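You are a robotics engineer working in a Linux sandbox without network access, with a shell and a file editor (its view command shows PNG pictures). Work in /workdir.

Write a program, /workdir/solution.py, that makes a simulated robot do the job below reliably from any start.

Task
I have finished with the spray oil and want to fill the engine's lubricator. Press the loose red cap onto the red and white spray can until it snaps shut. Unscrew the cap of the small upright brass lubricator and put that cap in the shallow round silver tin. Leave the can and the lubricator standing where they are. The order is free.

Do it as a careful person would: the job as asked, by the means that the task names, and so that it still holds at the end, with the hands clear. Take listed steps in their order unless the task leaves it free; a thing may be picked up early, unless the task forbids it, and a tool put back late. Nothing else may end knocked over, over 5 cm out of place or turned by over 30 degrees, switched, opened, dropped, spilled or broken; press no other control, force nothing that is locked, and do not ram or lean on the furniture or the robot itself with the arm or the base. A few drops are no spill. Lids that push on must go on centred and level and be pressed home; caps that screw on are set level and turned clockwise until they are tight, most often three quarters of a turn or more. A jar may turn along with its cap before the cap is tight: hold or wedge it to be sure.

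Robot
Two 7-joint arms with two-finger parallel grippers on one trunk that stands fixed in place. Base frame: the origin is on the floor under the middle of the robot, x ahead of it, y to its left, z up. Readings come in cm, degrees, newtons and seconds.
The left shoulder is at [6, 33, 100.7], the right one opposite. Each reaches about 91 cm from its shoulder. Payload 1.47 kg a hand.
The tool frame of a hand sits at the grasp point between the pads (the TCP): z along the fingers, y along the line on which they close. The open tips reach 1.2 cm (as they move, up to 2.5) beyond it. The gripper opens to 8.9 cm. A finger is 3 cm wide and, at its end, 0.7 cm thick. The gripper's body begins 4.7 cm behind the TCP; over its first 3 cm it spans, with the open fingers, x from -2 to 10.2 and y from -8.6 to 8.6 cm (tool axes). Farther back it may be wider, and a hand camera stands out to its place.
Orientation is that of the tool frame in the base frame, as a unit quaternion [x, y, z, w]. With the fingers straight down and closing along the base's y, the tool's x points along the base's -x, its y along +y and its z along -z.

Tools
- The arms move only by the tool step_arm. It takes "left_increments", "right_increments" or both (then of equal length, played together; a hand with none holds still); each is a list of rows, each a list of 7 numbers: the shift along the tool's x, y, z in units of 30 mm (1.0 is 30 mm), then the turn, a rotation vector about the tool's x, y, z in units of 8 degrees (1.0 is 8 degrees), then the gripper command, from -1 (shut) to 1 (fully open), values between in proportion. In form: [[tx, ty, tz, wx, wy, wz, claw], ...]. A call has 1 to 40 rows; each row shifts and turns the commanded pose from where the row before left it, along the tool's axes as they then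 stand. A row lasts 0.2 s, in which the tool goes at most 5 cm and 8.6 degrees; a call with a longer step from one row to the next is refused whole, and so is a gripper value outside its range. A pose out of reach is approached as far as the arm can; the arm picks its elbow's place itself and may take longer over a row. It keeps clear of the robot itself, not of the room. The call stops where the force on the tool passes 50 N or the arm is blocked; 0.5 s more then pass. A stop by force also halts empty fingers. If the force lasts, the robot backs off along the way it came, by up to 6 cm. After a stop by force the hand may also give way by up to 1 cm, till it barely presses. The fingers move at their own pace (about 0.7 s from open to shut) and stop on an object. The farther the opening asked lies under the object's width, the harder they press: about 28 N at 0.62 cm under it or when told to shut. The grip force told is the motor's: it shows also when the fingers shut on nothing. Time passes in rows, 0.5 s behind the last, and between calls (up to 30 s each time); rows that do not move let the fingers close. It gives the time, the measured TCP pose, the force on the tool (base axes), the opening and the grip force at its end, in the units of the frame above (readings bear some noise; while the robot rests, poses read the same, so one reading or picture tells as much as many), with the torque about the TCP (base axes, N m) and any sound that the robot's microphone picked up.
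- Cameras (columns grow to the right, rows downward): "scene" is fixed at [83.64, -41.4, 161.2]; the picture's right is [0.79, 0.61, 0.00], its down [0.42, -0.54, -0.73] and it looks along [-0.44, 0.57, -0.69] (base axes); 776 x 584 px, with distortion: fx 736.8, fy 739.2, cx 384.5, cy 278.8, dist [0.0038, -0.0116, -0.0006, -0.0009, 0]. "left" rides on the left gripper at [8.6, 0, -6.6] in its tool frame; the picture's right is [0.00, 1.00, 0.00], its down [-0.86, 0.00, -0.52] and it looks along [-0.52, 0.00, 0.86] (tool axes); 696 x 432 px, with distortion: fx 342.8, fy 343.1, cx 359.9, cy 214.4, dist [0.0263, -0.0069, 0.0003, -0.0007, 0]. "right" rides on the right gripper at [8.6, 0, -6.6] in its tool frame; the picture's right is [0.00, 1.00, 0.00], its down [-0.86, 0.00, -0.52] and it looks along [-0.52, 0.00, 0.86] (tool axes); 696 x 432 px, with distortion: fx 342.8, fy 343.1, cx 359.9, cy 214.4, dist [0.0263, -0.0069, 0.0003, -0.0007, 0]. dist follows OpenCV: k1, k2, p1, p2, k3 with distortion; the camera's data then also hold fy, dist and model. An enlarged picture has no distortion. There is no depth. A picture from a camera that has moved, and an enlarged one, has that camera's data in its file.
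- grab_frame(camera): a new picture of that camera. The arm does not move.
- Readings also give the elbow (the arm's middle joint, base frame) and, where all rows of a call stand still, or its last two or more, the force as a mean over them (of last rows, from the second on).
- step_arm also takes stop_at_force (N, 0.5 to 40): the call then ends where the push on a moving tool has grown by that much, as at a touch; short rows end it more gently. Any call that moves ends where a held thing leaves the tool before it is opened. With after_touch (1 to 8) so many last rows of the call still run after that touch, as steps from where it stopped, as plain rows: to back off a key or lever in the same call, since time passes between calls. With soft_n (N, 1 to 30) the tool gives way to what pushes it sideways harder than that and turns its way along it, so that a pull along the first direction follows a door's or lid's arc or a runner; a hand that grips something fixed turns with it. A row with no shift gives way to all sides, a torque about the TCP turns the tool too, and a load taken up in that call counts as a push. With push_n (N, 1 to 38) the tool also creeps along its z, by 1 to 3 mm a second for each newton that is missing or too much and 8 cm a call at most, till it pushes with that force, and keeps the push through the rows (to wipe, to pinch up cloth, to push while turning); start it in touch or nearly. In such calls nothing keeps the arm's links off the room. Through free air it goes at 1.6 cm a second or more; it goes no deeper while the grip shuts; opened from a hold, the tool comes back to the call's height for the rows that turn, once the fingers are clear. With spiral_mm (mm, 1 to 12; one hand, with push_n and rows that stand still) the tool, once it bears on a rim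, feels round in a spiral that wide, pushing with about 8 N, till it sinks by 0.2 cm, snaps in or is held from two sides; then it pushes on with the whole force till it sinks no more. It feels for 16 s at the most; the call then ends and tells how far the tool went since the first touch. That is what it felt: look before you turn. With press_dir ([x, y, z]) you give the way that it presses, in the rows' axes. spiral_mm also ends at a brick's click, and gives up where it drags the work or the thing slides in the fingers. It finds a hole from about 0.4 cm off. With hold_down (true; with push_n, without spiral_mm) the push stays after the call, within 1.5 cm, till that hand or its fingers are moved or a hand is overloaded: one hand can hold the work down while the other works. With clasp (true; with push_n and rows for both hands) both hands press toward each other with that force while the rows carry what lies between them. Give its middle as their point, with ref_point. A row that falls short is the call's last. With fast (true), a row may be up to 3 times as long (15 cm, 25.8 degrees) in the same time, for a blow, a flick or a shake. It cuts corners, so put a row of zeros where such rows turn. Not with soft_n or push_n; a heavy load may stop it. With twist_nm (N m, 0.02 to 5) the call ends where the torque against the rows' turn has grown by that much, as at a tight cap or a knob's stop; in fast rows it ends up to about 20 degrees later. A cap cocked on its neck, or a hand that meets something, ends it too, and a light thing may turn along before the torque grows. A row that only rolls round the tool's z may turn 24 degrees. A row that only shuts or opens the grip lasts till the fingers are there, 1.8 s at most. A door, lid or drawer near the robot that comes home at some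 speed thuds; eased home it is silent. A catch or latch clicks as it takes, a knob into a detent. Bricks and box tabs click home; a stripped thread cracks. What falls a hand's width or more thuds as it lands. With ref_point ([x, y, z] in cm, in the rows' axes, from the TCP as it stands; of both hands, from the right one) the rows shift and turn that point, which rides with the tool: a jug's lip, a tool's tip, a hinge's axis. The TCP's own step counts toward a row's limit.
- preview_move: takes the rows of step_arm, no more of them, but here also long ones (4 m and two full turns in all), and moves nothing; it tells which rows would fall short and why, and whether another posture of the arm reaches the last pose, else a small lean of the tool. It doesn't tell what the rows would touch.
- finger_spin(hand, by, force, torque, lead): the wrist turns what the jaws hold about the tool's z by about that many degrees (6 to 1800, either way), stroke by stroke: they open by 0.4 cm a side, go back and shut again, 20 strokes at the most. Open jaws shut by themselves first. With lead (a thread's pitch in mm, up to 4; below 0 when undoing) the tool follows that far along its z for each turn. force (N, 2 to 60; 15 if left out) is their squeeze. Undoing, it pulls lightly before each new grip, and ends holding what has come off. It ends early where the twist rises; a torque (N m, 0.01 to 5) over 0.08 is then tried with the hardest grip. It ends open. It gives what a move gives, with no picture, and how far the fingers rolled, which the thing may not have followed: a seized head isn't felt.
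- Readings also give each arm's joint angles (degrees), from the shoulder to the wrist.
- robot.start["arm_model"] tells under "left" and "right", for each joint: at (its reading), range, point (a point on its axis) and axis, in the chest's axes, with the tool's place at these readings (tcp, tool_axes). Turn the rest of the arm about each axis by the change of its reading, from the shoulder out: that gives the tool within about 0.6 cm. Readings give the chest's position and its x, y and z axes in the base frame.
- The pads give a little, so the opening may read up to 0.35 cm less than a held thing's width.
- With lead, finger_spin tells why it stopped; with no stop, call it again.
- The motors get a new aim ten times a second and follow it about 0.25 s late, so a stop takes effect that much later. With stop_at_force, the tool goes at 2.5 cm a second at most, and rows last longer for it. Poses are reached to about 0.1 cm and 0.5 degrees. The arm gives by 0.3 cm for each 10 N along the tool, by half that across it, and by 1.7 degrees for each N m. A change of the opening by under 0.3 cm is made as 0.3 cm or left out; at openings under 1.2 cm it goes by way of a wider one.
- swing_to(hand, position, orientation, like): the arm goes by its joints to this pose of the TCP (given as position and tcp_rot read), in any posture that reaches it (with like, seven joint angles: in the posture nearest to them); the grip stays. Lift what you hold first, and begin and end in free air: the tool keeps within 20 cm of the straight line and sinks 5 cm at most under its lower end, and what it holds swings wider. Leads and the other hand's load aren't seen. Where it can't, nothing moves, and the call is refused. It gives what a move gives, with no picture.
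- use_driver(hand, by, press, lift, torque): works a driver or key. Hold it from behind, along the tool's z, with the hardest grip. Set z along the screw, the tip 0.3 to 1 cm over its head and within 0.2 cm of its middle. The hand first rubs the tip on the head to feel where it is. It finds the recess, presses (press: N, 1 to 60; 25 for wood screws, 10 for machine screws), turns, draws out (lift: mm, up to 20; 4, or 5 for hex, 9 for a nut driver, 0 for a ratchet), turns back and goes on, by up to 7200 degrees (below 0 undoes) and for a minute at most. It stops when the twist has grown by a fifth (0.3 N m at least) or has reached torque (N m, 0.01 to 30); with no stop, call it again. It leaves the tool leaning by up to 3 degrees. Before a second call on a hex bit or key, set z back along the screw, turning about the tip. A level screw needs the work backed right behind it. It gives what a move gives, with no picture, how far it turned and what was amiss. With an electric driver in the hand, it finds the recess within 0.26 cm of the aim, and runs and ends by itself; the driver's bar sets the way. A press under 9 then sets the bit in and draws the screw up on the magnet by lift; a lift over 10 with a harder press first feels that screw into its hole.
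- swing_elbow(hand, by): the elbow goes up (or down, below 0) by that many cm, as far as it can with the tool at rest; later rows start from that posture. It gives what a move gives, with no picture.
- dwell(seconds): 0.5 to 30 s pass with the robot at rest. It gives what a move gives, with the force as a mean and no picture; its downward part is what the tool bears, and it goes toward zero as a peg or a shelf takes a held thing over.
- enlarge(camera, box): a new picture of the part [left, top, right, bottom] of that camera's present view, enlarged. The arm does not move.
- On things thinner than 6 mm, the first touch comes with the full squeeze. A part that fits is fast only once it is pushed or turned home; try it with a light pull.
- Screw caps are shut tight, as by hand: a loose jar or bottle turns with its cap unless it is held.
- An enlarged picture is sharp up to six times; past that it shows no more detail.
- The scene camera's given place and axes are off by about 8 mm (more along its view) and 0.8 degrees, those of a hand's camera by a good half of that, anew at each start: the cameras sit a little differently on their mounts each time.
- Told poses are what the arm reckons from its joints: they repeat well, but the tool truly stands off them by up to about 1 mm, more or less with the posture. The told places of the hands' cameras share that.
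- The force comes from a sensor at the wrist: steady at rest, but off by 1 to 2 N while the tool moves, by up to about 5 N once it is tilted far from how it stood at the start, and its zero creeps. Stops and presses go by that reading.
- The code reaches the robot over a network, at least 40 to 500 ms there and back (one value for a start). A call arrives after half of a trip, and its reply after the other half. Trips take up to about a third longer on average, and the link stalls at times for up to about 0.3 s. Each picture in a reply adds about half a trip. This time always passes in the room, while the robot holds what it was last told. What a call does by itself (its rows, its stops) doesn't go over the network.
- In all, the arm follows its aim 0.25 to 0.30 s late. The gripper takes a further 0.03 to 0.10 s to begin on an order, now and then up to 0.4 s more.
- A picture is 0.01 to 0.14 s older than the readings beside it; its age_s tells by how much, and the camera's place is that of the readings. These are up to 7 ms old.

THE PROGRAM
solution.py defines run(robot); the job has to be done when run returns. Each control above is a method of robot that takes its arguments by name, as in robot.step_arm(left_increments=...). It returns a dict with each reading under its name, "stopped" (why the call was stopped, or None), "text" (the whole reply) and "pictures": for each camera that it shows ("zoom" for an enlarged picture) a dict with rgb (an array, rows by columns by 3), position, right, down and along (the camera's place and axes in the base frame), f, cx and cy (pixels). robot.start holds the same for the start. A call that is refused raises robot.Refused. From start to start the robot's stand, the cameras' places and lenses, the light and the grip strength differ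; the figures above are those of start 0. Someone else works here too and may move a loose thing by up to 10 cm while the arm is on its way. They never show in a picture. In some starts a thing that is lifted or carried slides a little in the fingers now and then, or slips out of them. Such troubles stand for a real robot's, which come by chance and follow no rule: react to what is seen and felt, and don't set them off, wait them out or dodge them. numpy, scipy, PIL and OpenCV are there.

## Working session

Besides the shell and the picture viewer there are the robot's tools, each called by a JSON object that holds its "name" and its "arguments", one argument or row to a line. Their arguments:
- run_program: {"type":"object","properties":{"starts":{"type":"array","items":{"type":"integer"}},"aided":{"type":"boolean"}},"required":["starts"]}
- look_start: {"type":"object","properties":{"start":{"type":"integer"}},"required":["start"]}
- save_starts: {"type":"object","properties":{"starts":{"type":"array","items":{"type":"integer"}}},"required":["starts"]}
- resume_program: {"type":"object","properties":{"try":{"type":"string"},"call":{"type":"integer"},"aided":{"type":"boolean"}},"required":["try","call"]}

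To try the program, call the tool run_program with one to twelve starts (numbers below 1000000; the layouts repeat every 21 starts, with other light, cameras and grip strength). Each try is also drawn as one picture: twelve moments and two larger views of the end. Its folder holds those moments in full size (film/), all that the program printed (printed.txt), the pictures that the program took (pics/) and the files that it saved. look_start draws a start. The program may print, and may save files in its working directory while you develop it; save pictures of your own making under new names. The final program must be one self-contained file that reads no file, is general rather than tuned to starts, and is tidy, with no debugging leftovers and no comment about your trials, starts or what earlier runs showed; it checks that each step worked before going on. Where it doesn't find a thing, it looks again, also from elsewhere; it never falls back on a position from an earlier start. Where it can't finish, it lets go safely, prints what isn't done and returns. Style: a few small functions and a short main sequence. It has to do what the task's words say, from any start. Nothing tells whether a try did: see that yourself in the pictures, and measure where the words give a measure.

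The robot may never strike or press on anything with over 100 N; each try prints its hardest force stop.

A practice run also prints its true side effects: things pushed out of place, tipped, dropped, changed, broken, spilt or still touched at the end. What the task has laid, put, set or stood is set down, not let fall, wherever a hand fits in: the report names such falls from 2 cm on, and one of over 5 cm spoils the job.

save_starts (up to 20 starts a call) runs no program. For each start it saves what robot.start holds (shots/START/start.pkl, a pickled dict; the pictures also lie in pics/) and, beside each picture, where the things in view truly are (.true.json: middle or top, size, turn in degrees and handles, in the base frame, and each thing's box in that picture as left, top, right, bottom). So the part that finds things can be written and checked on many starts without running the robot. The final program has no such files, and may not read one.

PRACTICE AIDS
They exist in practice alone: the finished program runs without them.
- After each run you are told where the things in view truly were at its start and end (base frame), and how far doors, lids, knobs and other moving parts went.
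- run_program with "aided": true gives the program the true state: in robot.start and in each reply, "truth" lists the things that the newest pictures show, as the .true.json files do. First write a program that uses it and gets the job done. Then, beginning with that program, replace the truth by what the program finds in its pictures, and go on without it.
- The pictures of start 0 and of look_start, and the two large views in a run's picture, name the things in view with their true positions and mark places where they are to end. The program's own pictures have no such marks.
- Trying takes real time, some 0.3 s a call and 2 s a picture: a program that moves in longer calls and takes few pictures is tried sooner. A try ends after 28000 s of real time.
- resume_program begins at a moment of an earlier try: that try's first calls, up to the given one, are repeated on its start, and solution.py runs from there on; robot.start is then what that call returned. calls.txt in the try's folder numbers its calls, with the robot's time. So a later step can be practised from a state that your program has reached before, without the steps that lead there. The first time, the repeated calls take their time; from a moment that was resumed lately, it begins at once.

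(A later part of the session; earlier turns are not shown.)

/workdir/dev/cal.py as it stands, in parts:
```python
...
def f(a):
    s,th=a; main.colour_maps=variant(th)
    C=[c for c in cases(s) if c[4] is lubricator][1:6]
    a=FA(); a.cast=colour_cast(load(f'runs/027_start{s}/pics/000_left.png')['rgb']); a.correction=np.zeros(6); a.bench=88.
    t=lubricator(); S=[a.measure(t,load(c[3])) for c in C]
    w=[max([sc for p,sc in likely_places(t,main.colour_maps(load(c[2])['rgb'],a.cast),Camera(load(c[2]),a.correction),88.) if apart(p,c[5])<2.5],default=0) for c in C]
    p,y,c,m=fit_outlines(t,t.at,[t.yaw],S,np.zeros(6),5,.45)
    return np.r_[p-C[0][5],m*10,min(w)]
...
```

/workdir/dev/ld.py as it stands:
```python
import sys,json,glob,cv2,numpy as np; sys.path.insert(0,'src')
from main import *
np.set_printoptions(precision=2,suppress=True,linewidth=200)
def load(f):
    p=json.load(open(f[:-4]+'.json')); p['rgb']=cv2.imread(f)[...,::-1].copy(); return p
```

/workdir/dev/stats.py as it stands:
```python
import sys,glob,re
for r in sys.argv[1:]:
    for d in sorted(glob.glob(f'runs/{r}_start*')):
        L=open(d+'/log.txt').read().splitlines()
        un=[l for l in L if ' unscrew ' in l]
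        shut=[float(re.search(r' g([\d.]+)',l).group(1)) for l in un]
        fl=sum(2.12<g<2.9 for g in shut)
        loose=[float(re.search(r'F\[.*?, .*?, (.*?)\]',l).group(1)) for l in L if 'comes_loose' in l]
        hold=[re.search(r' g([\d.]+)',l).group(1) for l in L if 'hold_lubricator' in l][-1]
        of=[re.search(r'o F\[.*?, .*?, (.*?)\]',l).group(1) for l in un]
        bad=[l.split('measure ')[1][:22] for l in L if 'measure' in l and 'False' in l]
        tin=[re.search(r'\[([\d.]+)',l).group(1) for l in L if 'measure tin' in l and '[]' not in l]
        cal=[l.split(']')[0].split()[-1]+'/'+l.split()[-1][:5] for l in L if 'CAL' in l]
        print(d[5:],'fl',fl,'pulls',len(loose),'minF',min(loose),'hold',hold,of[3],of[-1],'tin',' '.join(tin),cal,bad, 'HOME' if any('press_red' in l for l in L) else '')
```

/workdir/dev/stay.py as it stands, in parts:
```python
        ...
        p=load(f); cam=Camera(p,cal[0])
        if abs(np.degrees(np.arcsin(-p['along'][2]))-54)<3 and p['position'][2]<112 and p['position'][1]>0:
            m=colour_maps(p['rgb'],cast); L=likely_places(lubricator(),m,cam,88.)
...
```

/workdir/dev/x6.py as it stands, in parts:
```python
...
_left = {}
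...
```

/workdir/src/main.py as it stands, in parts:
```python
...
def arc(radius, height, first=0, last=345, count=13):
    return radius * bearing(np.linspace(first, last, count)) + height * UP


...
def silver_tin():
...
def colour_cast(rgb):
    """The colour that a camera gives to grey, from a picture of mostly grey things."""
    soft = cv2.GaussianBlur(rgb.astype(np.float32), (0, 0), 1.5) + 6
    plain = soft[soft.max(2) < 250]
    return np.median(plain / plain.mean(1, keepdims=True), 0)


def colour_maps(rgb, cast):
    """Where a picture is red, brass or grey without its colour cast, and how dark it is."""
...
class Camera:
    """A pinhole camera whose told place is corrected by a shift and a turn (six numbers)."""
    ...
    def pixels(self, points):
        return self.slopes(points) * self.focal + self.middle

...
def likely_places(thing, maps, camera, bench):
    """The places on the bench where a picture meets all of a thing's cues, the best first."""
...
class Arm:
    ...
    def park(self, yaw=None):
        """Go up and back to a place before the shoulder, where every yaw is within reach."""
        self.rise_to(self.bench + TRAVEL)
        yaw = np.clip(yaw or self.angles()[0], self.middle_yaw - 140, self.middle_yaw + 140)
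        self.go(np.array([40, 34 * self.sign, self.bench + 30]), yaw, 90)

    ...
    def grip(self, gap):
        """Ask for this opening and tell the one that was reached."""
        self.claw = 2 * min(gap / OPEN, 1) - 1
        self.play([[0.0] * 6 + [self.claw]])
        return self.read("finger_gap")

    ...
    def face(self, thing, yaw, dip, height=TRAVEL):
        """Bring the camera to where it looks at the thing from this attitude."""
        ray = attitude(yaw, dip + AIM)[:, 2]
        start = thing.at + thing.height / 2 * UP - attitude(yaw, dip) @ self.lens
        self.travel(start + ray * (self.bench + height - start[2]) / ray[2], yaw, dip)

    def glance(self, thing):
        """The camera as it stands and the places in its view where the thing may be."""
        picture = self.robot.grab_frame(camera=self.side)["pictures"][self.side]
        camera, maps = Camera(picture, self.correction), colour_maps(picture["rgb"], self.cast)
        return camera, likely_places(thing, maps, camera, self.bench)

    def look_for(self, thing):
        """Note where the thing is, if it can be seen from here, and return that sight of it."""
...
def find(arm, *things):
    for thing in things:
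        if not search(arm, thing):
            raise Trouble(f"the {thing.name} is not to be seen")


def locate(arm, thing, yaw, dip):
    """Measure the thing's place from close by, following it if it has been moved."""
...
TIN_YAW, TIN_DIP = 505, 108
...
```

```bash
cd /workdir && grep -n "lay_in_tin" runs/039_start2/log.txt | head; awk '/lay_in_tin/{f=1} f' runs/039_start2/log.txt | cut -c1-170 | head -30; ls runs/039_start2/pics/*.png | tail -60 | xargs -n1 basename | tr '\n' ' '
```

```text
227:409 lay_in_tin l n1 [66.09 21.91 97.1 ] [443. 120.] F[0.2, -0.7, -1.0] Mz-0.02 g2.0 J70   | o F[0.7, 0.1, -0.3] g4.21 z118.03
228:412 lay_in_tin l n11 [74.74 20.86 97.14] [505. 108.] F[0.5, 0.1, -1.4] Mz-0.01 g2.0 J136   | o F[0.4, 0.4, -0.2] g4.21 z118.03
230:416 lay_in_tin l n1 [73.79 21.32 94.03] [505. 108.] F[0.7, 0.2, -1.1] Mz-0.02 g2.69 J133   | o F[0.4, 0.4, -0.3] g4.21 z118.03
409 lay_in_tin l n1 [66.09 21.91 97.1 ] [443. 120.] F[0.2, -0.7, -1.0] Mz-0.02 g2.0 J70   | o F[0.7, 0.1, -0.3] g4.21 z118.03
412 lay_in_tin l n11 [74.74 20.86 97.14] [505. 108.] F[0.5, 0.1, -1.4] Mz-0.01 g2.0 J136   | o F[0.4, 0.4, -0.2] g4.21 z118.03
   measure tin [0.69] True [74.45 20.91 88.01] 0 misfit 0.040
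416 lay_in_tin l n1 [73.79 21.32 94.03] [505. 108.] F[0.7, 0.2, -1.1] Mz-0.02 g2.69 J133   | o F[0.4, 0.4, -0.3] g4.21 z118.03
420 withdraw l n1 [74.36 20.93 96.89] [505. 108.] F[0.8, 0.1, -1.2] Mz-0.02 g4.67 J133  thud 
422 withdraw l n5 [ 74.38  20.92 110.95] [505. 108.] F[0.6, 0.2, -0.8] Mz-0.02 g4.67 J143  thud 
425 withdraw l n11 [ 40.    34.15 118.04] [485.  90.] F[0.3, 0.0, -0.4] Mz0.01 g4.67 J142  thud 
427 withdraw r n1 [ 39.98 -33.94 118.03] [62. 90.] F[0.4, 0.3, -0.4] Mz0.0 g6.21 J-55  snap 
428 withdraw r n1 [ 40.04 -34.04 117.87] [62. 90.] F[0.6, 0.2, -0.1] Mz0.0 g6.21 J-55  snap 
429 search l n1 [ 40.02  34.   117.96] [485.  90.] F[0.6, 0.3, -0.5] Mz0.01 g4.67 J143  thud 
438 search l n40 [ 40.01  33.99 117.94] [205.  90.] F[0.3, 0.1, -0.7] Mz0.01 g4.67 J-91  thud 
440 search l n6 [ 48.08  18.   120.01] [195. 100.] F[0.4, 0.1, -0.7] Mz0.01 g4.67 J-101  thud 
   measure lubricator's cap [0.72, 0.63] False [62.32 14.9  88.01] 0 misfit 0.737
443 search l n5 [ 42.04   3.07 120.  ] [196. 110.] F[0.7, 0.6, -0.7] Mz-0.02 g4.67 J-86  thud 
   measure lubricator's cap [0.72, 0.62] False [62.32 14.9  88.01] 0 misfit 0.592
449 search l n4 [ 55.05   7.85 119.98] [195.  90.] F[0.6, 0.1, -0.8] Mz0.01 g4.67 J-142  thud 
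452 search l n7 [ 51.92  32.09 120.17] [195.  90.] F[0.1, 0.0, -0.5] Mz0.0 g4.67 J-165  thud 
   measure lubricator's cap [0.72, 0.48] False [62.32 14.9  88.01] 0 misfit 0.695
   measure lubricator's cap [0.72, 0.41] False [62.32 14.9  88.01] 0 misfit 0.653
457 search l n6 [ 42.18  14.94 119.91] [195.  80.] F[0.2, 0.0, -0.1] Mz0.01 g4.67 J-140  thud 
   measure lubricator's cap [0.72, 0.63] False [62.32 14.9  88.01] 0 misfit 0.582
460 locate l n6 [ 39.91  33.97 117.94] [205.  90.] F[0.2, -0.1, -0.5] Mz0.0 g4.67 J-146  thud 
469 locate l n40 [ 39.95  34.   117.94] [478.  90.] F[0.5, 0.1, -0.6] Mz0.01 g4.67 J111  thud 
470 locate l n1 [ 39.94  34.01 117.95] [485.  90.] F[0.3, 0.2, -0.4] Mz0.0 g4.67 J117  thud 
474 locate l n10 [ 69.74  24.32 111.1 ] [505. 108.] F[0.5, 0.6, -1.1] Mz-0.03 g4.67 J153  thud 
   measure tin [0.98] True [74.28 20.91 88.01] 0 misfit 0.582
478 locate l n4 [ 58.2   19.91 110.92] [490. 112.] F[0.4, 0.0, -1.1] Mz-0.01 g4.67 J133  thud 
   measure lubricator [1.0] False [62.32 14.94 88.01] 265 misfit 0.110
482 search l n7 [ 39.89  34.09 117.98] [485.  90.] F[-0.1, 0.3, -0.7] Mz0.02 g4.67 J116  thud 
491 search l n40 [ 40.01  34.06 117.91] [212.  90.] F[0.0, 0.2, -0.4] Mz0.0 g4.67 J-141  thud 
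447_zoom.png 451_right.png 459_left.png 460_zoom.png 477_left.png 478_zoom.png 479_zoom.png 481_left.png 482_zoom.png 483_zoom.png 485_left.png 486_zoom.png 488_left.png 489_zoom.png 491_left.png 497_left.png 498_zoom.png 500_left.png 501_zoom.png 506_left.png 507_zoom.png 509_left.png 510_zoom.png 512_left.png 513_zoom.png 518_left.png 519_zoom.png 523_right.png 524_zoom.png 528_right.png 535_left.png 536_zoom.png 554_left.png 555_zoom.png 557_left.png 558_zoom.png 559_zoom.png 561_left.png 563_left.png 564_zoom.png 565_zoom.png 567_left.png 568_zoom.png 574_left.png 575_zoom.png 577_left.png 578_zoom.png 583_left.png 584_zoom.png 586_left.png 587_zoom.png 589_left.png 590_zoom.png 595_left.png 596_zoom.png 600_right.png 601_zoom.png 605_right.png 612_left.png 613_zoom.png 
```

View /workdir/runs/039_start2/film.png

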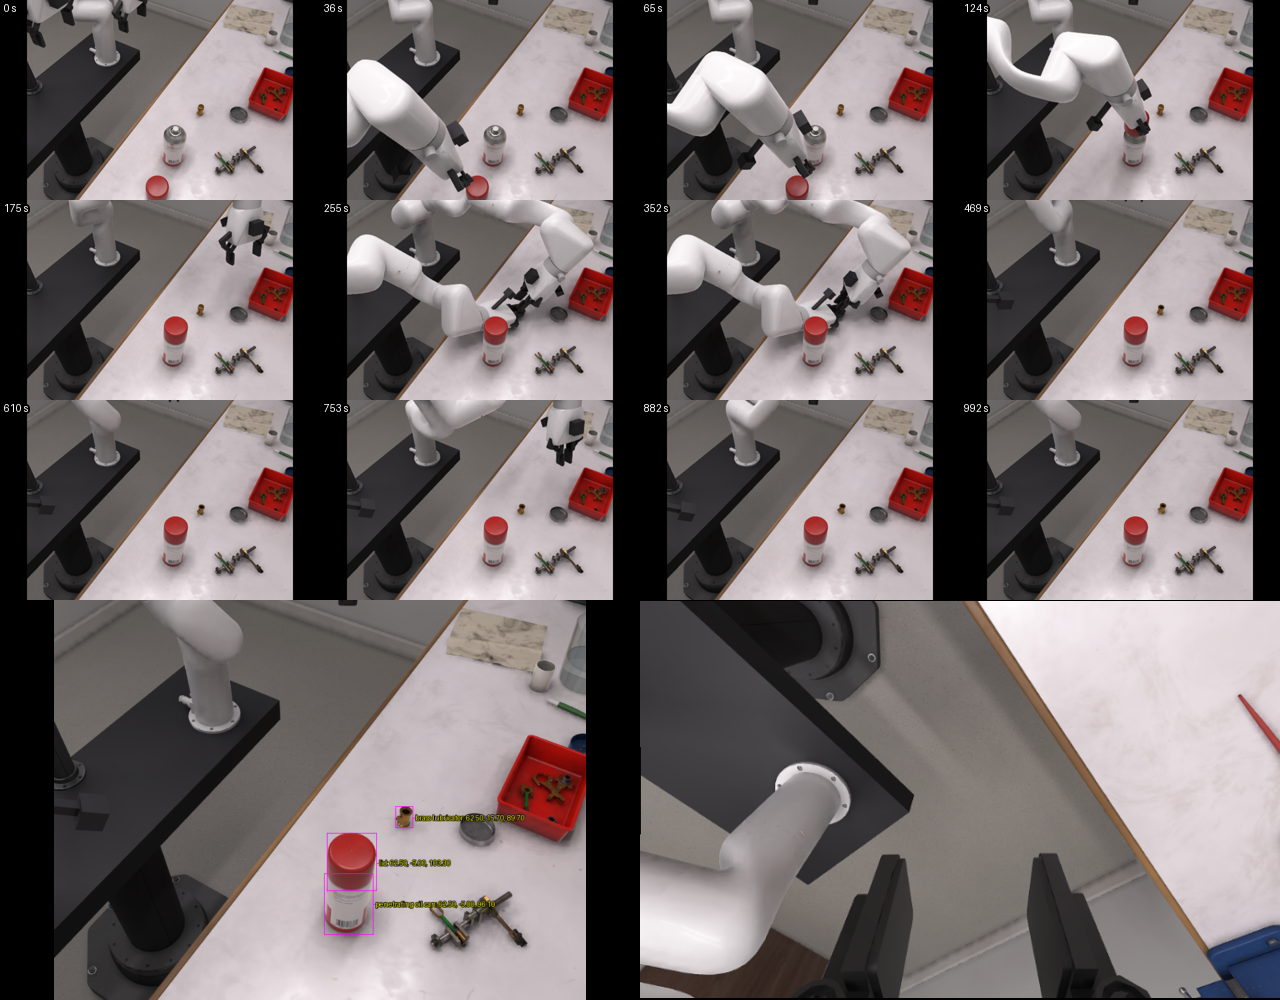

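```bash
cd /workdir && grep -l "slipped" runs/*/printed.txt | while read f; do d=$(dirname $f); echo "== $d"; cat $f | head -5; [ -f $d/log.txt ] && grep -B2 -m1 "left the tool\|STOP.*left" $d/log.txt | cut -c1-200; done; ls runs | cut -d_ -f1 | uniq -c | tr '\n' ' '
```

```text
== runs/015_start0
Not done: open_the_lubricator: what the left hand held has slipped out
177 unscrew l n1 [58.03 15.32 91.46] [399. 120.] F[-0.3, 1.5, 0.4] Mz0.0 g2.01 J7 38   | o F[0.3, -0.8, 4.6] g2.18 z90.53 brator [57.6, 14.5, 89.7] y-97.0 t0 lubcap [57.6, 15.1, 91.8] y-97.0 t0
179 unscrew l n7 [57.78 15.41 91.49] [443. 120.] F[1.3, 1.2, -0.3] Mz-0.02 g2.01 J7 69   | o F[0.4, -1.6, 4.7] g2.18 z90.52 brator [57.6, 14.4, 89.7] y-97.0 t0 lubcap [57.7, 15.0, 91.8] y-53.0 t0
181 unscrew l n6 [57.77 15.4  91.49] [443. 120.] F[-0.1, 0.4, -0.4] Mz-0.02 g2.01 J7 69 STOP stopped in row 3 (left hand): the force on the tool changed   | o F[0.2, -0.7, 0.8] g2.18 z90.53 brator [57
== runs/020_start15
Trouble: a thing has slipped out of the fingers
303 comes_loose l n1 [62.5  15.27 93.12] [443. 120.] F[-0.3, 0.8, 1.0] Mz0.04 g2.0 J70   | o F[-0.3, 3.2, 3.5] g2.16 z90.39
304 take_cap_off l n1 [62.57 15.17 98.01] [443. 120.] F[-0.2, 1.3, 0.7] Mz0.04 g2.0 J72   
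306 take_cap_off l n3 [66.31 21.93 97.99] [443. 120.] F[0.2, 0.7, 1.1] Mz-0.01 g0.0 J67 STOP stopped in row 3 (left hand): the held thing left the tool;   
== runs/027_start50
Trouble: the tin is not to be seen
Trouble: the tin is not to be seen
Trouble: the tin is not to be seen
Trouble: the tin is not to be seen
Trouble: the tin is not to be seen
548 withdraw l n40 [ 40.05  34.12 117.89] [478.  90.] F[-0.1, -0.8, 1.4] Mz-0.02 g1.96 J102   
549 withdraw l n1 [ 40.05  34.11 117.91] [485.  90.] F[0.3, -0.4, 1.3] Mz-0.01 g1.96 J108   
550 withdraw l n9 [ 48.05  30.42 115.76] [491.  95.] F[0.3, -0.9, 0.8] Mz-0.02 g0.0 J123 STOP stopped in row 3 (left hand): the held thing left the tool;  thud, thud 
== runs/029_start54
Trouble: a thing has slipped out of the fingers
50 pick_up_red_cap r n21 [ 58.97 -11.93  91.34] [-125.  110.] F[-0.2, 0.7, 0.8] Mz-0.02 g8.88 J127   
51 pick_up_red_cap r n1 [ 58.98 -11.96  91.41] [-125.  110.] F[0.0, 0.3, 1.5] Mz0.0 g5.92 J127   
53 put_red_cap_on r n6 [ 58.95 -11.94 105.44] [-125.  110.] F[0.1, 0.1, 0.8] Mz0.01 g0.0 J136 STOP stopped in row 5 (right hand): the held thing left the tool;  
      1 003       1 004       1 005       1 006       1 007       1 008       1 009       1 010      12 011       1 012       4 013       1 014       1 015       1 016       6 017       3 018       1 019       4 020       1 021       1 022       1 023       1 024       1 025       3 026      12 027      12 029       1 030       1 031       1 032       7 033       5 034       4 035       1 036       1 037      12 038      10 039 
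```

```bash
cd /workdir && awk '/comes_loose/{l=NR} {a[NR]=$0} END{for(i=l-6;i<=NR;i++) print a[i]}' runs/038_start100/log.txt | cut -c1-175; python3 dev/stats.py 038 | cut -c1-220
```

```text
351 unscrew l n1 [62.83 15.38 91.49] [399. 120.] F[-0.7, 0.8, -0.8] Mz0.08 g3.19 J48   | o F[-1.1, 1.3, 8.9] g2.21 z90.4
352 unscrew l n1 [62.86 15.36 91.53] [399. 120.] F[0.1, 0.1, 0.2] Mz0.06 g1.99 J48   | o F[-0.9, 1.6, 8.6] g2.21 z90.4
354 unscrew l n7 [62.68 15.47 91.53] [443. 120.] F[-2.9, 0.0, 3.0] Mz0.06 g1.99 J75   | o F[0.1, 2.1, 8.1] g2.21 z90.39
355 comes_loose l n1 [62.66 15.52 91.72] [443. 120.] F[-1.9, 0.2, -1.5] Mz0.06 g1.99 J75   | o F[-0.5, 2.0, 8.5] g2.21 z90.39
356 comes_loose l n1 [62.7  15.56 92.17] [443. 120.] F[-0.5, 1.1, -1.4] Mz0.05 g1.99 J76   | o F[-0.6, 1.9, 8.5] g2.21 z90.39
357 comes_loose l n1 [62.69 15.54 92.62] [443. 120.] F[-0.7, 0.5, -1.2] Mz0.05 g1.99 J76   | o F[-0.7, 1.9, 8.3] g2.21 z90.39
359 comes_loose l n1 [62.7  15.53 92.97] [443. 120.] F[-0.8, 0.5, -1.3] Mz0.06 g1.99 J76   | o F[-0.9, 1.7, 8.5] g2.21 z90.39
360 take_cap_off l n1 [62.67 15.44 97.86] [443. 120.] F[-0.9, 0.7, -1.5] Mz0.07 g1.99 J78   
362 take_cap_off l n3 [66.51 22.09 97.91] [443. 120.] F[-0.8, 0.4, -1.7] Mz0.06 g1.99 J73   
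363 withdraw r n1 [61.82 13.86 90.39] [61. 22.] F[-1.0, 1.6, 1.0] Mz-0.24 g4.2 J-137  snap 
365 withdraw r n6 [ 61.92  13.93 110.3 ] [61. 23.] F[-1.1, 1.8, 1.4] Mz-0.28 g4.2 J-94  snap 
370 withdraw r n16 [ 40.04 -34.04 118.22] [61. 90.] F[0.0, 0.0, -0.7] Mz0.0 g4.2 J-54  snap 
371 lay_in_tin l n1 [66.55 22.24 97.08] [443. 120.] F[-0.9, 0.9, -1.2] Mz0.07 g1.99 J75   | o F[0.1, -0.1, -0.2] g4.2 z118.26
374 lay_in_tin l n11 [74.9  20.81 97.13] [505. 108.] F[-0.5, 0.2, 0.5] Mz0.02 g1.99 J144   | o F[0.1, 0.1, -0.3] g4.2 z118.27
   measure tin [0.73] True [74.67 20.99 87.98] 0 misfit 0.040
378 lay_in_tin l n1 [74.   21.37 94.04] [505. 108.] F[-1.3, 0.4, 0.3] Mz0.02 g1.99 J142   | o F[0.2, 0.1, -0.3] g4.2 z118.26
384 lay_in_tin l n26 [74.01 21.37 88.43] [505. 108.] F[-0.7, 0.0, 1.0] Mz0.03 g1.99 J139 STOP stopped in row 25 (left hand): the force on the tool changed  | o F[0.2, 0.1, 0.0
386 lay_in_tin l n1 [73.9  21.37 88.33] [505. 108.] F[-0.8, 0.1, 0.2] Mz0.02 g2.6 J139   | o F[0.3, 0.0, 0.0] g4.2 z118.26
388 locate l n6 [ 74.49  20.99 111.08] [505. 108.] F[-0.7, 0.2, 1.1] Mz0.03 g2.6 J148   
389 locate l n2 [ 69.67  24.29 110.92] [505. 108.] F[-0.8, -0.1, 0.5] Mz0.03 g2.6 J144   
   measure tin [0.9] True [74.66 21.08 87.98] 0 misfit 0.040
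392 locate l n1 [ 69.68  24.27 111.03] [505. 108.] F[-0.7, 0.0, 0.6] Mz0.03 g2.6 J144   
   measure lubricator's cap [1.0] True [74.4  21.2  87.98] 238 misfit 0.059
396 withdraw l n1 [ 69.7   24.32 111.04] [505. 108.] F[-0.9, -0.2, 0.5] Mz0.04 g4.6 J143   
398 withdraw l n10 [ 39.92  34.01 117.98] [485.  90.] F[-0.6, -0.5, 0.7] Mz0.02 g4.6 J131   
400 withdraw r n1 [ 40.05 -34.   118.26] [61. 90.] F[0.1, 0.3, -0.1] Mz0.01 g6.19 J-55  snap 
401 withdraw r n1 [ 40.04 -33.99 118.07] [61. 90.] F[0.5, 0.0, -0.1] Mz0.01 g6.19 J-54  snap 
038_start100 fl 0 pulls 23 minF -11.3 hold 2.21 9.1 8.1 tin 1.0 0.93 0.73 0.9 ['88.04/0.013', '87.98/0.019'] [] 
038_start101 fl 0 pulls 24 minF -9.8 hold 2.17 9.5 8.2 tin 1.0 0.94 0.69 0.95 ['88.01/0.021', '87.98/0.013'] [] 
038_start102 fl 0 pulls 22 minF -9.7 hold 2.16 8.5 8.0 tin 1.0 0.9 0.63 0.92 ['88.04/0.012', '87.97/0.013'] [] 
038_start103 fl 0 pulls 20 minF -8.6 hold 2.2 7.6 7.1 tin 1.0 0.97 0.68 0.96 ['88.04/0.011', '88./0.013'] [] 
038_start104 fl 0 pulls 31 minF -10.0 hold 2.2 6.4 5.8 tin 1.0 0.97 0.64 0.97 ['87.96/0.013', '87.9/0.018'] [] 
038_start105 fl 0 pulls 22 minF -9.1 hold 2.16 8.6 7.8 tin 1.0 0.97 0.63 0.96 ['87.96/0.027', '88.03/0.018'] [] 
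038_start106 fl 0 pulls 22 minF -10.1 hold 2.16 5.6 5.3 tin 1.0 0.94 0.67 0.97 ['88.02/0.012', '88.05/0.019'] [] 
038_start107 fl 0 pulls 20 minF -8.8 hold 2.18 8.3 7.9 tin 1.0 0.9 0.66 0.93 ['88.13/0.017', '88.02/0.016'] [] 
038_start108 fl 0 pulls 21 minF -8.0 hold 2.16 11.4 11.5 tin 0.99 0.95 0.68 0.88 ['88.06/0.025', '87.99/0.019'] [] 
038_start109 fl 0 pulls 20 minF -9.1 hold 2.15 9.0 9.0 tin 1.0 0.9 0.64 0.94 ['88.08/0.009', '88.03/0.018'] [] 
038_start110 fl 0 pulls 20 minF -8.2 hold 2.19 10.1 9.6 tin 1.0 0.95 0.65 0.96 ['88./0.014', '87.98/0.016'] [] 
038_start57 fl 0 pulls 20 minF -8.3 hold 2.2 8.5 7.9 tin 1.0 0.87 0.67 0.94 ['87.87/0.019', '88./0.013'] [] 
```

```bash
cd /workdir && cat > dev/x7.py <<'EOF'

def run(robot):
    np.set_printoptions(precision=2, suppress=True, linewidth=200)
    a = Arm(robot, "left", dict(robot.start))
    tin = silver_tin()
    a.grip(2.0)
    a.park()
    find(a, tin)
    locate(a, tin, TIN_YAW, TIN_DIP)
    T = {t['name']: t for t in robot.grab_frame(camera='left')['truth']}
    true = np.array([t['centre'] for n, t in T.items() if 'tin' in n.split()][0])
    at = tin.at.copy()
    out = [str((at - true)[:2])]
    for h in (12, 8, 6.5, 5.5):
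        tin.at = at.copy()
        a.face(tin, TIN_YAW, TIN_DIP, height=h)
        wide, places = a.glance(tin)
        ok = a.look_for(tin)
        out.append(f"{h}: {[round(float(s), 2) for _, s in places]} {bool(ok)} {(tin.at - at)[:2]}")
    print(' | '.join(out))
EOF
cat src/main.py dev/x7.py > solution.py; python3 -c "
import json;print([t['name'] for t in json.load(open('shots/0/pics/000_scene.true.json'))])" 2>&1 | tail -1; ls shots/0 shots/0/pics
```

```text
TypeError: string indices must be integers, not 'str'
shots/0:
pics
start.pkl

shots/0/pics:
000_left.json
000_left.png
000_left.true.json
000_right.json
000_right.png
000_right.true.json
000_scene.json
000_scene.png
000_scene.true.json
```

```bash
cd /workdir && head -c 900 shots/0/pics/000_scene.true.json
```

```text
{"time_s": 0.0, "things": [{"name": "penetrating oil can", "centre": [57.5, -5.0, 96.1], "size": [6.6, 6.6, 16.2], "yaw": -90.0, "tilt": 0, "foot_top_z": [88.0, 104.1], "box": [360, 382, 424, 507]}, {"name": "brass lubricator", "centre": [57.5, 14.4, 89.7], "size": [3.3, 2.2, 3.4], "yaw": -90.0, "tilt": 0, "foot_top_z": [88.0, 91.4], "box": [477, 348, 498, 376]}, {"name": "lid", "centre": [59.0, -17.0, 90.3], "size": [6.6, 6.6, 4.6], "yaw": -90.0, "tilt": 0, "foot_top_z": [88.0, 92.5], "box": [297, 523, 365, 587]}, {"name": "lubricator cap", "centre": [57.5, 15.0, 91.8], "size": [2.0, 2.0, 1.1], "yaw": -90.0, "tilt": 0, "foot_top_z": [91.2, 92.3], "box": [481, 342, 498, 357]}]}
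```

```bash
cd /workdir && sed -i "/T = {t\['name'\]/d; /true = np.array/d; s/out = \[str((at - true)\[:2\])\]/out = [str(at[:2])]/" dev/x7.py && cat src/main.py dev/x7.py > solution.py && tail -20 solution.py
```

```text
            partial(open_the_lubricator, left, right, lubricator(), brass_cap(), silver_tin(), can))
    attempt(robot, "the hands are not clear", clear)

def run(robot):
    np.set_printoptions(precision=2, suppress=True, linewidth=200)
    a = Arm(robot, "left", dict(robot.start))
    tin = silver_tin()
    a.grip(2.0)
    a.park()
    find(a, tin)
    locate(a, tin, TIN_YAW, TIN_DIP)
    at = tin.at.copy()
    out = [str(at[:2])]
    for h in (12, 8, 6.5, 5.5):
        tin.at = at.copy()
        a.face(tin, TIN_YAW, TIN_DIP, height=h)
        wide, places = a.glance(tin)
        ok = a.look_for(tin)
        out.append(f"{h}: {[round(float(s), 2) for _, s in places]} {bool(ok)} {(tin.at - at)[:2]}")
    print(' | '.join(out))
```

{"name": "run_program", "arguments": {
  "starts": [50,102,104,105,109,2,7,23]
}}

```text
start 50: the program ran to its end; ended at 39 s after 31 calls; force stops 0; side effects: none; picture: runs/040_start50/film.png
truly, at the start (base frame, cm): penetrating oil can middle [62.5, -5.0, 96.1], turned -90.0 degrees; brass lubricator middle [62.5, 14.4, 89.7], turned -90.0 degrees; lid middle [64.0, -17.0, 90.3], turned -90.0 degrees; lubricator cap middle [62.5, 15.0, 91.8], turned -90.0 degrees
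truly, at the end (base frame, cm): penetrating oil can middle [62.5, -5.0, 96.1], turned -90.0 degrees; brass lubricator middle [62.5, 14.4, 89.7], turned -90.0 degrees; nut tin middle [74.5, 21.0, 88.8], turned -90.0 degrees; strap cap middle [81.0, 7.0, 89.7], turned -119.0 degrees; strap nut middle [81.9, 6.3, 91.1], turned -119.0 degrees; bare eccentric middle [85.5, 29.0, 89.0], turned -40.0 degrees; second connecting rod middle [80.3, 31.1, 89.0], turned -76.0 degrees; eccentric rod middle [83.9, 5.4, 89.7], turned -119.0 degrees; lubricator cap middle [62.5, 15.0, 91.8], turned -90.0 degrees; crankshaft middle [80.0, 3.5, 89.9], turned -119.0 degrees; odd bearing cap middle [87.0, 4.9, 88.5], turned -122.0 degrees; red parts tray middle [82.0, 35.0, 90.5], turned -90.0 degrees; connecting rod middle [76.5, 1.5, 89.0], turned -119.0 degrees; big end nut middle [78.5, 0.3, 90.0], turned -119.0 degrees; big end cap middle [79.4, -0.1, 89.3], turned -119.0 degrees; astern eccentric rod middle [83.5, 36.7, 89.2], turned -16.0 degrees
truly, parts that move: strap liner turns from 0 (shut) to 360 (open) degrees: 0 at the start, 0 to 0 on the way, 0 at the end
[74.23 21.58] | 12: [0.83, 0.53, 0.45] True [0.25 0.35] | 8: [0.68, 0.34, 0.33] True [0.28 0.11] | 6.5: [0.51, 0.4, 0.33, 0.32] False [0. 0.] | 5.5: [0.52, 0.51, 0.43] True [19.8  -6.74]

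start 102: the program ran to its end; ended at 32 s after 27 calls; force stops 0; side effects: none; picture: runs/040_start102/film.png
truly, at the start (base frame, cm): penetrating oil can middle [62.5, -5.0, 96.1], turned -90.0 degrees; brass lubricator middle [62.5, 14.4, 89.7], turned -90.0 degrees; lubricator cap middle [62.5, 15.0, 91.8], turned -90.0 degrees; lid middle [64.0, -17.0, 90.3], turned -90.0 degrees
truly, at the end (base frame, cm): penetrating oil can middle [62.5, -5.0, 96.1], turned -90.0 degrees; brass lubricator middle [62.5, 14.4, 89.7], turned -90.0 degrees; nut tin middle [74.5, 21.0, 88.8], turned -90.0 degrees; strap cap middle [81.0, 7.0, 89.7], turned -119.0 degrees; strap liner middle [81.0, 7.0, 89.7], turned to 0.0 degrees (shut 0.0, open 360.0); strap nut middle [81.9, 6.3, 91.1], turned -119.0 degrees; eccentric rod middle [83.9, 5.4, 89.7], turned -119.0 degrees; bare eccentric middle [85.5, 29.0, 89.0], turned -40.0 degrees; second connecting rod middle [80.3, 31.1, 89.0], turned -76.0 degrees; crankshaft middle [80.0, 3.5, 89.9], turned -119.0 degrees; lubricator cap middle [62.5, 15.0, 91.8], turned -90.0 degrees; odd bearing cap middle [87.0, 4.9, 88.5], turned -122.0 degrees; connecting rod middle [76.5, 1.5, 89.0], turned -119.0 degrees; big end nut middle [78.5, 0.3, 90.0], turned -119.0 degrees; red parts tray middle [82.0, 35.0, 90.5], turned -90.0 degrees; big end cap middle [79.4, -0.1, 89.3], turned -119.0 degrees
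truly, parts that move: strap liner turns from 0 (shut) to 360 (open) degrees: 0 at the start, 0 to 0 on the way, 0 at the end
[74.17 20.8 ] | 12: [0.64, 0.6, 0.3] True [0.19 0.16] | 8: [0.62, 0.59, 0.39, 0.31] True [ 0.24 -0.12] | 6.5: [0.54, 0.46, 0.34, 0.33] False [0. 0.] | 5.5: [0.4, 0.36] False [0. 0.]

start 104: the program ran to its end; ended at 34 s after 28 calls; force stops 0; side effects: none; picture: runs/040_start104/film.png
truly, at the start (base frame, cm): penetrating oil can middle [62.5, -5.0, 96.1], turned -90.0 degrees; brass lubricator middle [62.5, 14.4, 89.7], turned -90.0 degrees; lid middle [64.0, -17.0, 90.3], turned -90.0 degrees; lubricator cap middle [62.5, 15.0, 91.8], turned -90.0 degrees
truly, at the end (base frame, cm): penetrating oil can middle [62.5, -5.0, 96.1], turned -90.0 degrees; brass lubricator middle [62.5, 14.4, 89.7], turned -90.0 degrees; nut tin middle [74.5, 21.0, 88.8], turned -90.0 degrees; strap cap middle [81.0, 7.0, 89.7], turned -119.0 degrees; strap liner middle [81.0, 7.0, 89.7], turned to 0.0 degrees (shut 0.0, open 360.0); strap nut middle [81.9, 6.3, 91.1], turned -119.0 degrees; strap nut middle [82.1, 6.6, 88.3], turned -119.0 degrees; eccentric rod middle [83.9, 5.5, 89.7], turned -119.0 degrees; bare eccentric middle [85.5, 29.0, 89.0], turned -40.0 degrees; crankshaft middle [80.0, 3.5, 89.9], turned -119.0 degrees; lubricator cap middle [62.5, 15.0, 91.8], turned -90.0 degrees; odd bearing cap middle [87.0, 4.9, 88.5], turned -122.0 degrees; connecting rod middle [76.5, 1.5, 89.0], turned -119.0 degrees; red parts tray middle [82.0, 35.0, 90.5], turned -90.0 degrees; big end nut middle [78.5, 0.3, 90.0], turned -119.0 degrees; big end cap middle [79.4, -0.1, 89.3], turned -119.0 degrees
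truly, parts that move: strap liner turns from 0 (shut) to 360 (open) degrees: 0 at the start, 0 to 0 on the way, 0 at the end
[74.28 21.24] | 12: [0.68, 0.68, 0.52, 0.41] True [ 0.25 -0.  ] | 8: [0.77, 0.47] True [ 0.46 -0.22] | 6.5: [0.61, 0.36, 0.36, 0.34] True [ 0.47 -0.25] | 5.5: [0.51] False [0. 0.]

start 105: the program ran to its end; ended at 47 s after 27 calls; force stops 0; side effects: none; picture: runs/040_start105/film.png
truly, at the start (base frame, cm): penetrating oil can middle [57.5, -5.0, 96.1], turned -90.0 degrees; brass lubricator middle [57.5, 14.4, 89.7], turned -90.0 degrees; lid middle [59.0, -17.0, 90.3], turned -90.0 degrees; lubricator cap middle [57.5, 15.0, 91.8], turned -90.0 degrees
truly, at the end (base frame, cm): penetrating oil can middle [57.5, -5.0, 96.1], turned -90.0 degrees; brass lubricator middle [57.5, 14.4, 89.7], turned -90.0 degrees; nut tin middle [69.5, 21.0, 88.8], turned -90.0 degrees; strap cap middle [76.0, 7.0, 89.7], turned -119.0 degrees; strap liner middle [76.0, 7.0, 89.7], turned to 0.0 degrees (shut 0.0, open 360.0); strap nut middle [76.9, 6.3, 91.1], turned -119.0 degrees; bare eccentric middle [80.5, 29.0, 89.0], turned -40.0 degrees; eccentric rod middle [78.9, 5.4, 89.7], turned -119.0 degrees; second connecting rod middle [75.3, 31.1, 89.0], turned -76.0 degrees; crankshaft middle [75.0, 3.5, 89.9], turned -119.0 degrees; lubricator cap middle [57.5, 15.0, 91.8], turned -90.0 degrees; odd bearing cap middle [82.0, 4.9, 88.5], turned -122.0 degrees; connecting rod middle [71.5, 1.5, 89.0], turned -119.0 degrees; red parts tray middle [77.0, 35.0, 90.5], turned -90.0 degrees; big end nut middle [73.5, 0.3, 90.0], turned -119.0 degrees; big end cap middle [74.4, -0.1, 89.3], turned -119.0 degrees
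truly, parts that move: strap liner turns from 0 (shut) to 360 (open) degrees: 0 at the start, 0 to 0 on the way, 0 at the end
[69.08 21.26] | 12: [0.73, 0.45, 0.45, 0.32] True [-0.03  0.25] | 8: [0.52, 0.32, 0.32] False [0. 0.] | 6.5: [0.41, 0.4, 0.39, 0.37] False [0. 0.] | 5.5: [0.54, 0.45, 0.38, 0.33] False [0. 0.]

start 109: the program ran to its end; ended at 32 s after 27 calls; force stops 0; side effects: none; picture: runs/040_start109/film.png
truly, at the start (base frame, cm): penetrating oil can middle [57.5, 0.0, 96.1], turned -90.0 degrees; brass lubricator middle [57.5, 19.4, 89.7], turned -90.0 degrees; lubricator cap middle [57.5, 20.0, 91.8], turned -90.0 degrees; lid middle [59.0, -12.0, 90.3], turned -90.0 degrees
truly, at the end (base frame, cm): penetrating oil can middle [57.5, 0.0, 96.1], turned -90.0 degrees; brass lubricator middle [57.5, 19.4, 89.7], turned -90.0 degrees; nut tin middle [69.5, 26.0, 88.8], turned -90.0 degrees; strap cap middle [76.0, 12.0, 89.7], turned -119.0 degrees; strap liner middle [76.0, 12.0, 89.7], turned to 0.0 degrees (shut 0.0, open 360.0); strap nut middle [76.9, 11.3, 91.1], turned -119.0 degrees; eccentric rod middle [78.9, 10.4, 89.7], turned -119.0 degrees; bare eccentric middle [80.5, 34.0, 89.0], turned -40.0 degrees; crankshaft middle [75.0, 8.5, 89.9], turned -119.0 degrees; lubricator cap middle [57.5, 20.0, 91.8], turned -90.0 degrees; odd bearing cap middle [82.0, 9.9, 88.5], turned -122.0 degrees; connecting rod middle [71.5, 6.5, 89.0], turned -119.0 degrees; big end nut middle [73.5, 5.3, 90.0], turned -119.0 degrees; red parts tray middle [77.0, 40.0, 90.5], turned -90.0 degrees; big end cap middle [74.4, 4.9, 89.3], turned -119.0 degrees; astern eccentric rod middle [78.5, 41.7, 89.2], turned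 -16.0 degrees
truly, parts that move: strap liner turns from 0 (shut) to 360 (open) degrees: 0 at the start, 0 to 0 on the way, 0 at the end
[69.05 25.6 ] | 12: [0.65, 0.62, 0.35] True [0.11 0.04] | 8: [0.51, 0.46, 0.31] False [0. 0.] | 6.5: [0.48, 0.39, 0.34, 0.34] False [0. 0.] | 5.5: [0.42] False [0. 0.]

start 2: the program ran to its end; ended at 40 s after 29 calls; force stops 0; side effects: none; picture: runs/040_start2/film.png
truly, at the start (base frame, cm): penetrating oil can middle [62.5, -5.0, 96.1], turned -90.0 degrees; brass lubricator middle [62.5, 14.4, 89.7], turned -90.0 degrees; lubricator cap middle [62.5, 15.0, 91.8], turned -90.0 degrees
truly, at the end (base frame, cm): penetrating oil can middle [62.5, -5.0, 96.1], turned -90.0 degrees; brass lubricator middle [62.5, 14.4, 89.7], turned -90.0 degrees; nut tin middle [74.5, 21.0, 88.8], turned -90.0 degrees; strap cap middle [81.0, 7.0, 89.7], turned -119.0 degrees; strap liner middle [81.0, 7.0, 89.7], turned to 0.0 degrees (shut 0.0, open 360.0); strap nut middle [81.9, 6.3, 91.1], turned -119.0 degrees; strap nut middle [82.1, 6.6, 88.3], turned -119.0 degrees; bare eccentric middle [85.5, 29.0, 89.0], turned -40.0 degrees; eccentric rod middle [83.9, 5.4, 89.7], turned -119.0 degrees; second connecting rod middle [80.3, 31.1, 89.0], turned -76.0 degrees; crankshaft middle [80.0, 3.5, 89.9], turned -119.0 degrees; odd bearing cap middle [87.0, 4.9, 88.5], turned -122.0 degrees; lubricator cap middle [62.5, 15.0, 91.8], turned -90.0 degrees; connecting rod middle [76.5, 1.5, 89.0], turned -119.0 degrees; red parts tray middle [82.0, 35.0, 90.5], turned -90.0 degrees; big end nut middle [78.5, 0.3, 90.0], turned -119.0 degrees
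truly, parts that move: strap liner turns from 0 (shut) to 360 (open) degrees: 0 at the start, 0 to 0 on the way, 0 at the end
[74.65 20.9 ] | 12: [0.73, 0.55, 0.42, 0.31] True [0.21 0.09] | 8: [0.69, 0.43] True [ 0.37 -0.09] | 6.5: [0.56, 0.39, 0.38] False [0. 0.] | 5.5: [0.43, 0.37, 0.36, 0.36] False [0. 0.]

start 7: the program ran to its end; ended at 31 s after 27 calls; force stops 0; side effects: none; picture: runs/040_start7/film.png
truly, at the start (base frame, cm): penetrating oil can middle [57.5, 0.0, 96.1], turned -90.0 degrees; brass lubricator middle [57.5, 19.4, 89.7], turned -90.0 degrees; lubricator cap middle [57.5, 20.0, 91.8], turned -90.0 degrees; lid middle [59.0, -12.0, 90.3], turned -90.0 degrees
truly, at the end (base frame, cm): penetrating oil can middle [57.5, 0.0, 96.1], turned -90.0 degrees; brass lubricator middle [57.5, 19.4, 89.7], turned -90.0 degrees; nut tin middle [69.5, 26.0, 88.8], turned -90.0 degrees; strap cap middle [76.0, 12.0, 89.7], turned -119.0 degrees; strap liner middle [76.0, 12.0, 89.7], turned to 0.0 degrees (shut 0.0, open 360.0); strap nut middle [76.9, 11.3, 91.1], turned -119.0 degrees; strap nut middle [77.1, 11.6, 88.3], turned -119.0 degrees; eccentric rod middle [78.9, 10.4, 89.7], turned -119.0 degrees; bare eccentric middle [80.5, 34.0, 89.0], turned -40.0 degrees; second connecting rod middle [75.3, 36.1, 89.0], turned -76.0 degrees; crankshaft middle [75.0, 8.5, 89.9], turned -119.0 degrees; lubricator cap middle [57.5, 20.0, 91.8], turned -90.0 degrees; odd bearing cap middle [82.0, 9.9, 88.5], turned -122.0 degrees; second big end nut middle [75.5, 38.7, 88.9], turned -76.0 degrees; connecting rod middle [71.5, 6.5, 89.0], turned -119.0 degrees; second big end cap middle [74.5, 39.3, 88.8], turned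 -76.0 degrees
truly, parts that move: strap liner turns from 0 (shut) to 360 (open) degrees: 0 at the start, 0 to 0 on the way, 0 at the end
[69.4  25.83] | 12: [0.77, 0.61, 0.43, 0.39] True [0.22 0.41] | 8: [0.66, 0.5, 0.36] True [ 0.16 -0.02] | 6.5: [0.56, 0.4] False [0. 0.] | 5.5: [0.43, 0.33, 0.3] False [0. 0.]

start 23: the program ran to its end; ended at 39 s after 28 calls; force stops 0; side effects: none; picture: runs/040_start23/film.png
truly, at the start (base frame, cm): penetrating oil can middle [62.5, -5.0, 96.1], turned -90.0 degrees; brass lubricator middle [62.5, 14.4, 89.7], turned -90.0 degrees; lubricator cap middle [62.5, 15.0, 91.8], turned -90.0 degrees
truly, at the end (base frame, cm): penetrating oil can middle [62.5, -5.0, 96.1], turned -90.0 degrees; brass lubricator middle [62.5, 14.4, 89.7], turned -90.0 degrees; nut tin middle [74.5, 21.0, 88.8], turned -90.0 degrees; strap cap middle [81.0, 7.0, 89.7], turned -119.0 degrees; strap liner middle [81.0, 7.0, 89.7], turned to 0.0 degrees (shut 0.0, open 360.0); strap nut middle [81.9, 6.3, 91.1], turned -119.0 degrees; bare eccentric middle [85.5, 29.0, 89.0], turned -40.0 degrees; strap nut middle [82.1, 6.6, 88.3], turned -119.0 degrees; second connecting rod middle [80.3, 31.1, 89.0], turned -76.0 degrees; eccentric rod middle [83.9, 5.5, 89.7], turned -119.0 degrees; crankshaft middle [80.0, 3.5, 89.9], turned -119.0 degrees; lubricator cap middle [62.5, 15.0, 91.8], turned -90.0 degrees; odd bearing cap middle [87.0, 4.9, 88.5], turned -122.0 degrees; red parts tray middle [82.0, 35.0, 90.5], turned -90.0 degrees; connecting rod middle [76.5, 1.5, 89.0], turned -119.0 degrees; big end nut middle [78.5, 0.3, 90.0], turned -119.0 degrees
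truly, parts that move: strap liner turns from 0 (shut) to 360 (open) degrees: 0 at the start, 0 to 0 on the way, 0 at the end
[74.61 21.34] | 12: [0.7, 0.49, 0.31] True [0.17 0.26] | 8: [0.61, 0.51] True [ 0.34 -0.  ] | 6.5: [0.49, 0.39, 0.31] False [0. 0.] | 5.5: [0.41, 0.36, 0.3] False [0. 0.]
```

```bash
cd /workdir && cat > dev/tinv.py <<'EOF'
from ld import *
rows=[]
for d in sys.argv[1:]:
    cast=colour_cast(load(d+'/pics/000_left.png')['rgb']); ims=[]; seen=set()
    for f in sorted(glob.glob(d+'/pics/*_left.png'))[1:]:
        p=load(f); h=round(p['position'][2]-88)
        if h>17 or h in seen: continue
        seen.add(h)
        cam=Camera(p,np.zeros(6)); m=colour_maps(p['rgb'],cast); L=likely_places(silver_tin(),m,cam,88.)
        im=p['rgb'][...,::-1].copy()
        for a,s in L:
            for q in cam.pixels(a+arc(3.05,1.6,0,345,24)): cv2.circle(im,q.astype(int),1,(255,0,0),-1)
            cv2.putText(im,'%.2f'%s,cam.pixels(a).astype(int),0,.7,(0,0,255),2)
        ims.append(cv2.resize(im,None,fx=.65,fy=.65,interpolation=cv2.INTER_AREA))
    rows.append(np.hstack(ims[:3]))
cv2.imwrite('m.png',np.vstack(rows))
EOF
python3 dev/tinv.py runs/040_start104 runs/040_start109 runs/040_start50
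```

```text
(no output)
```

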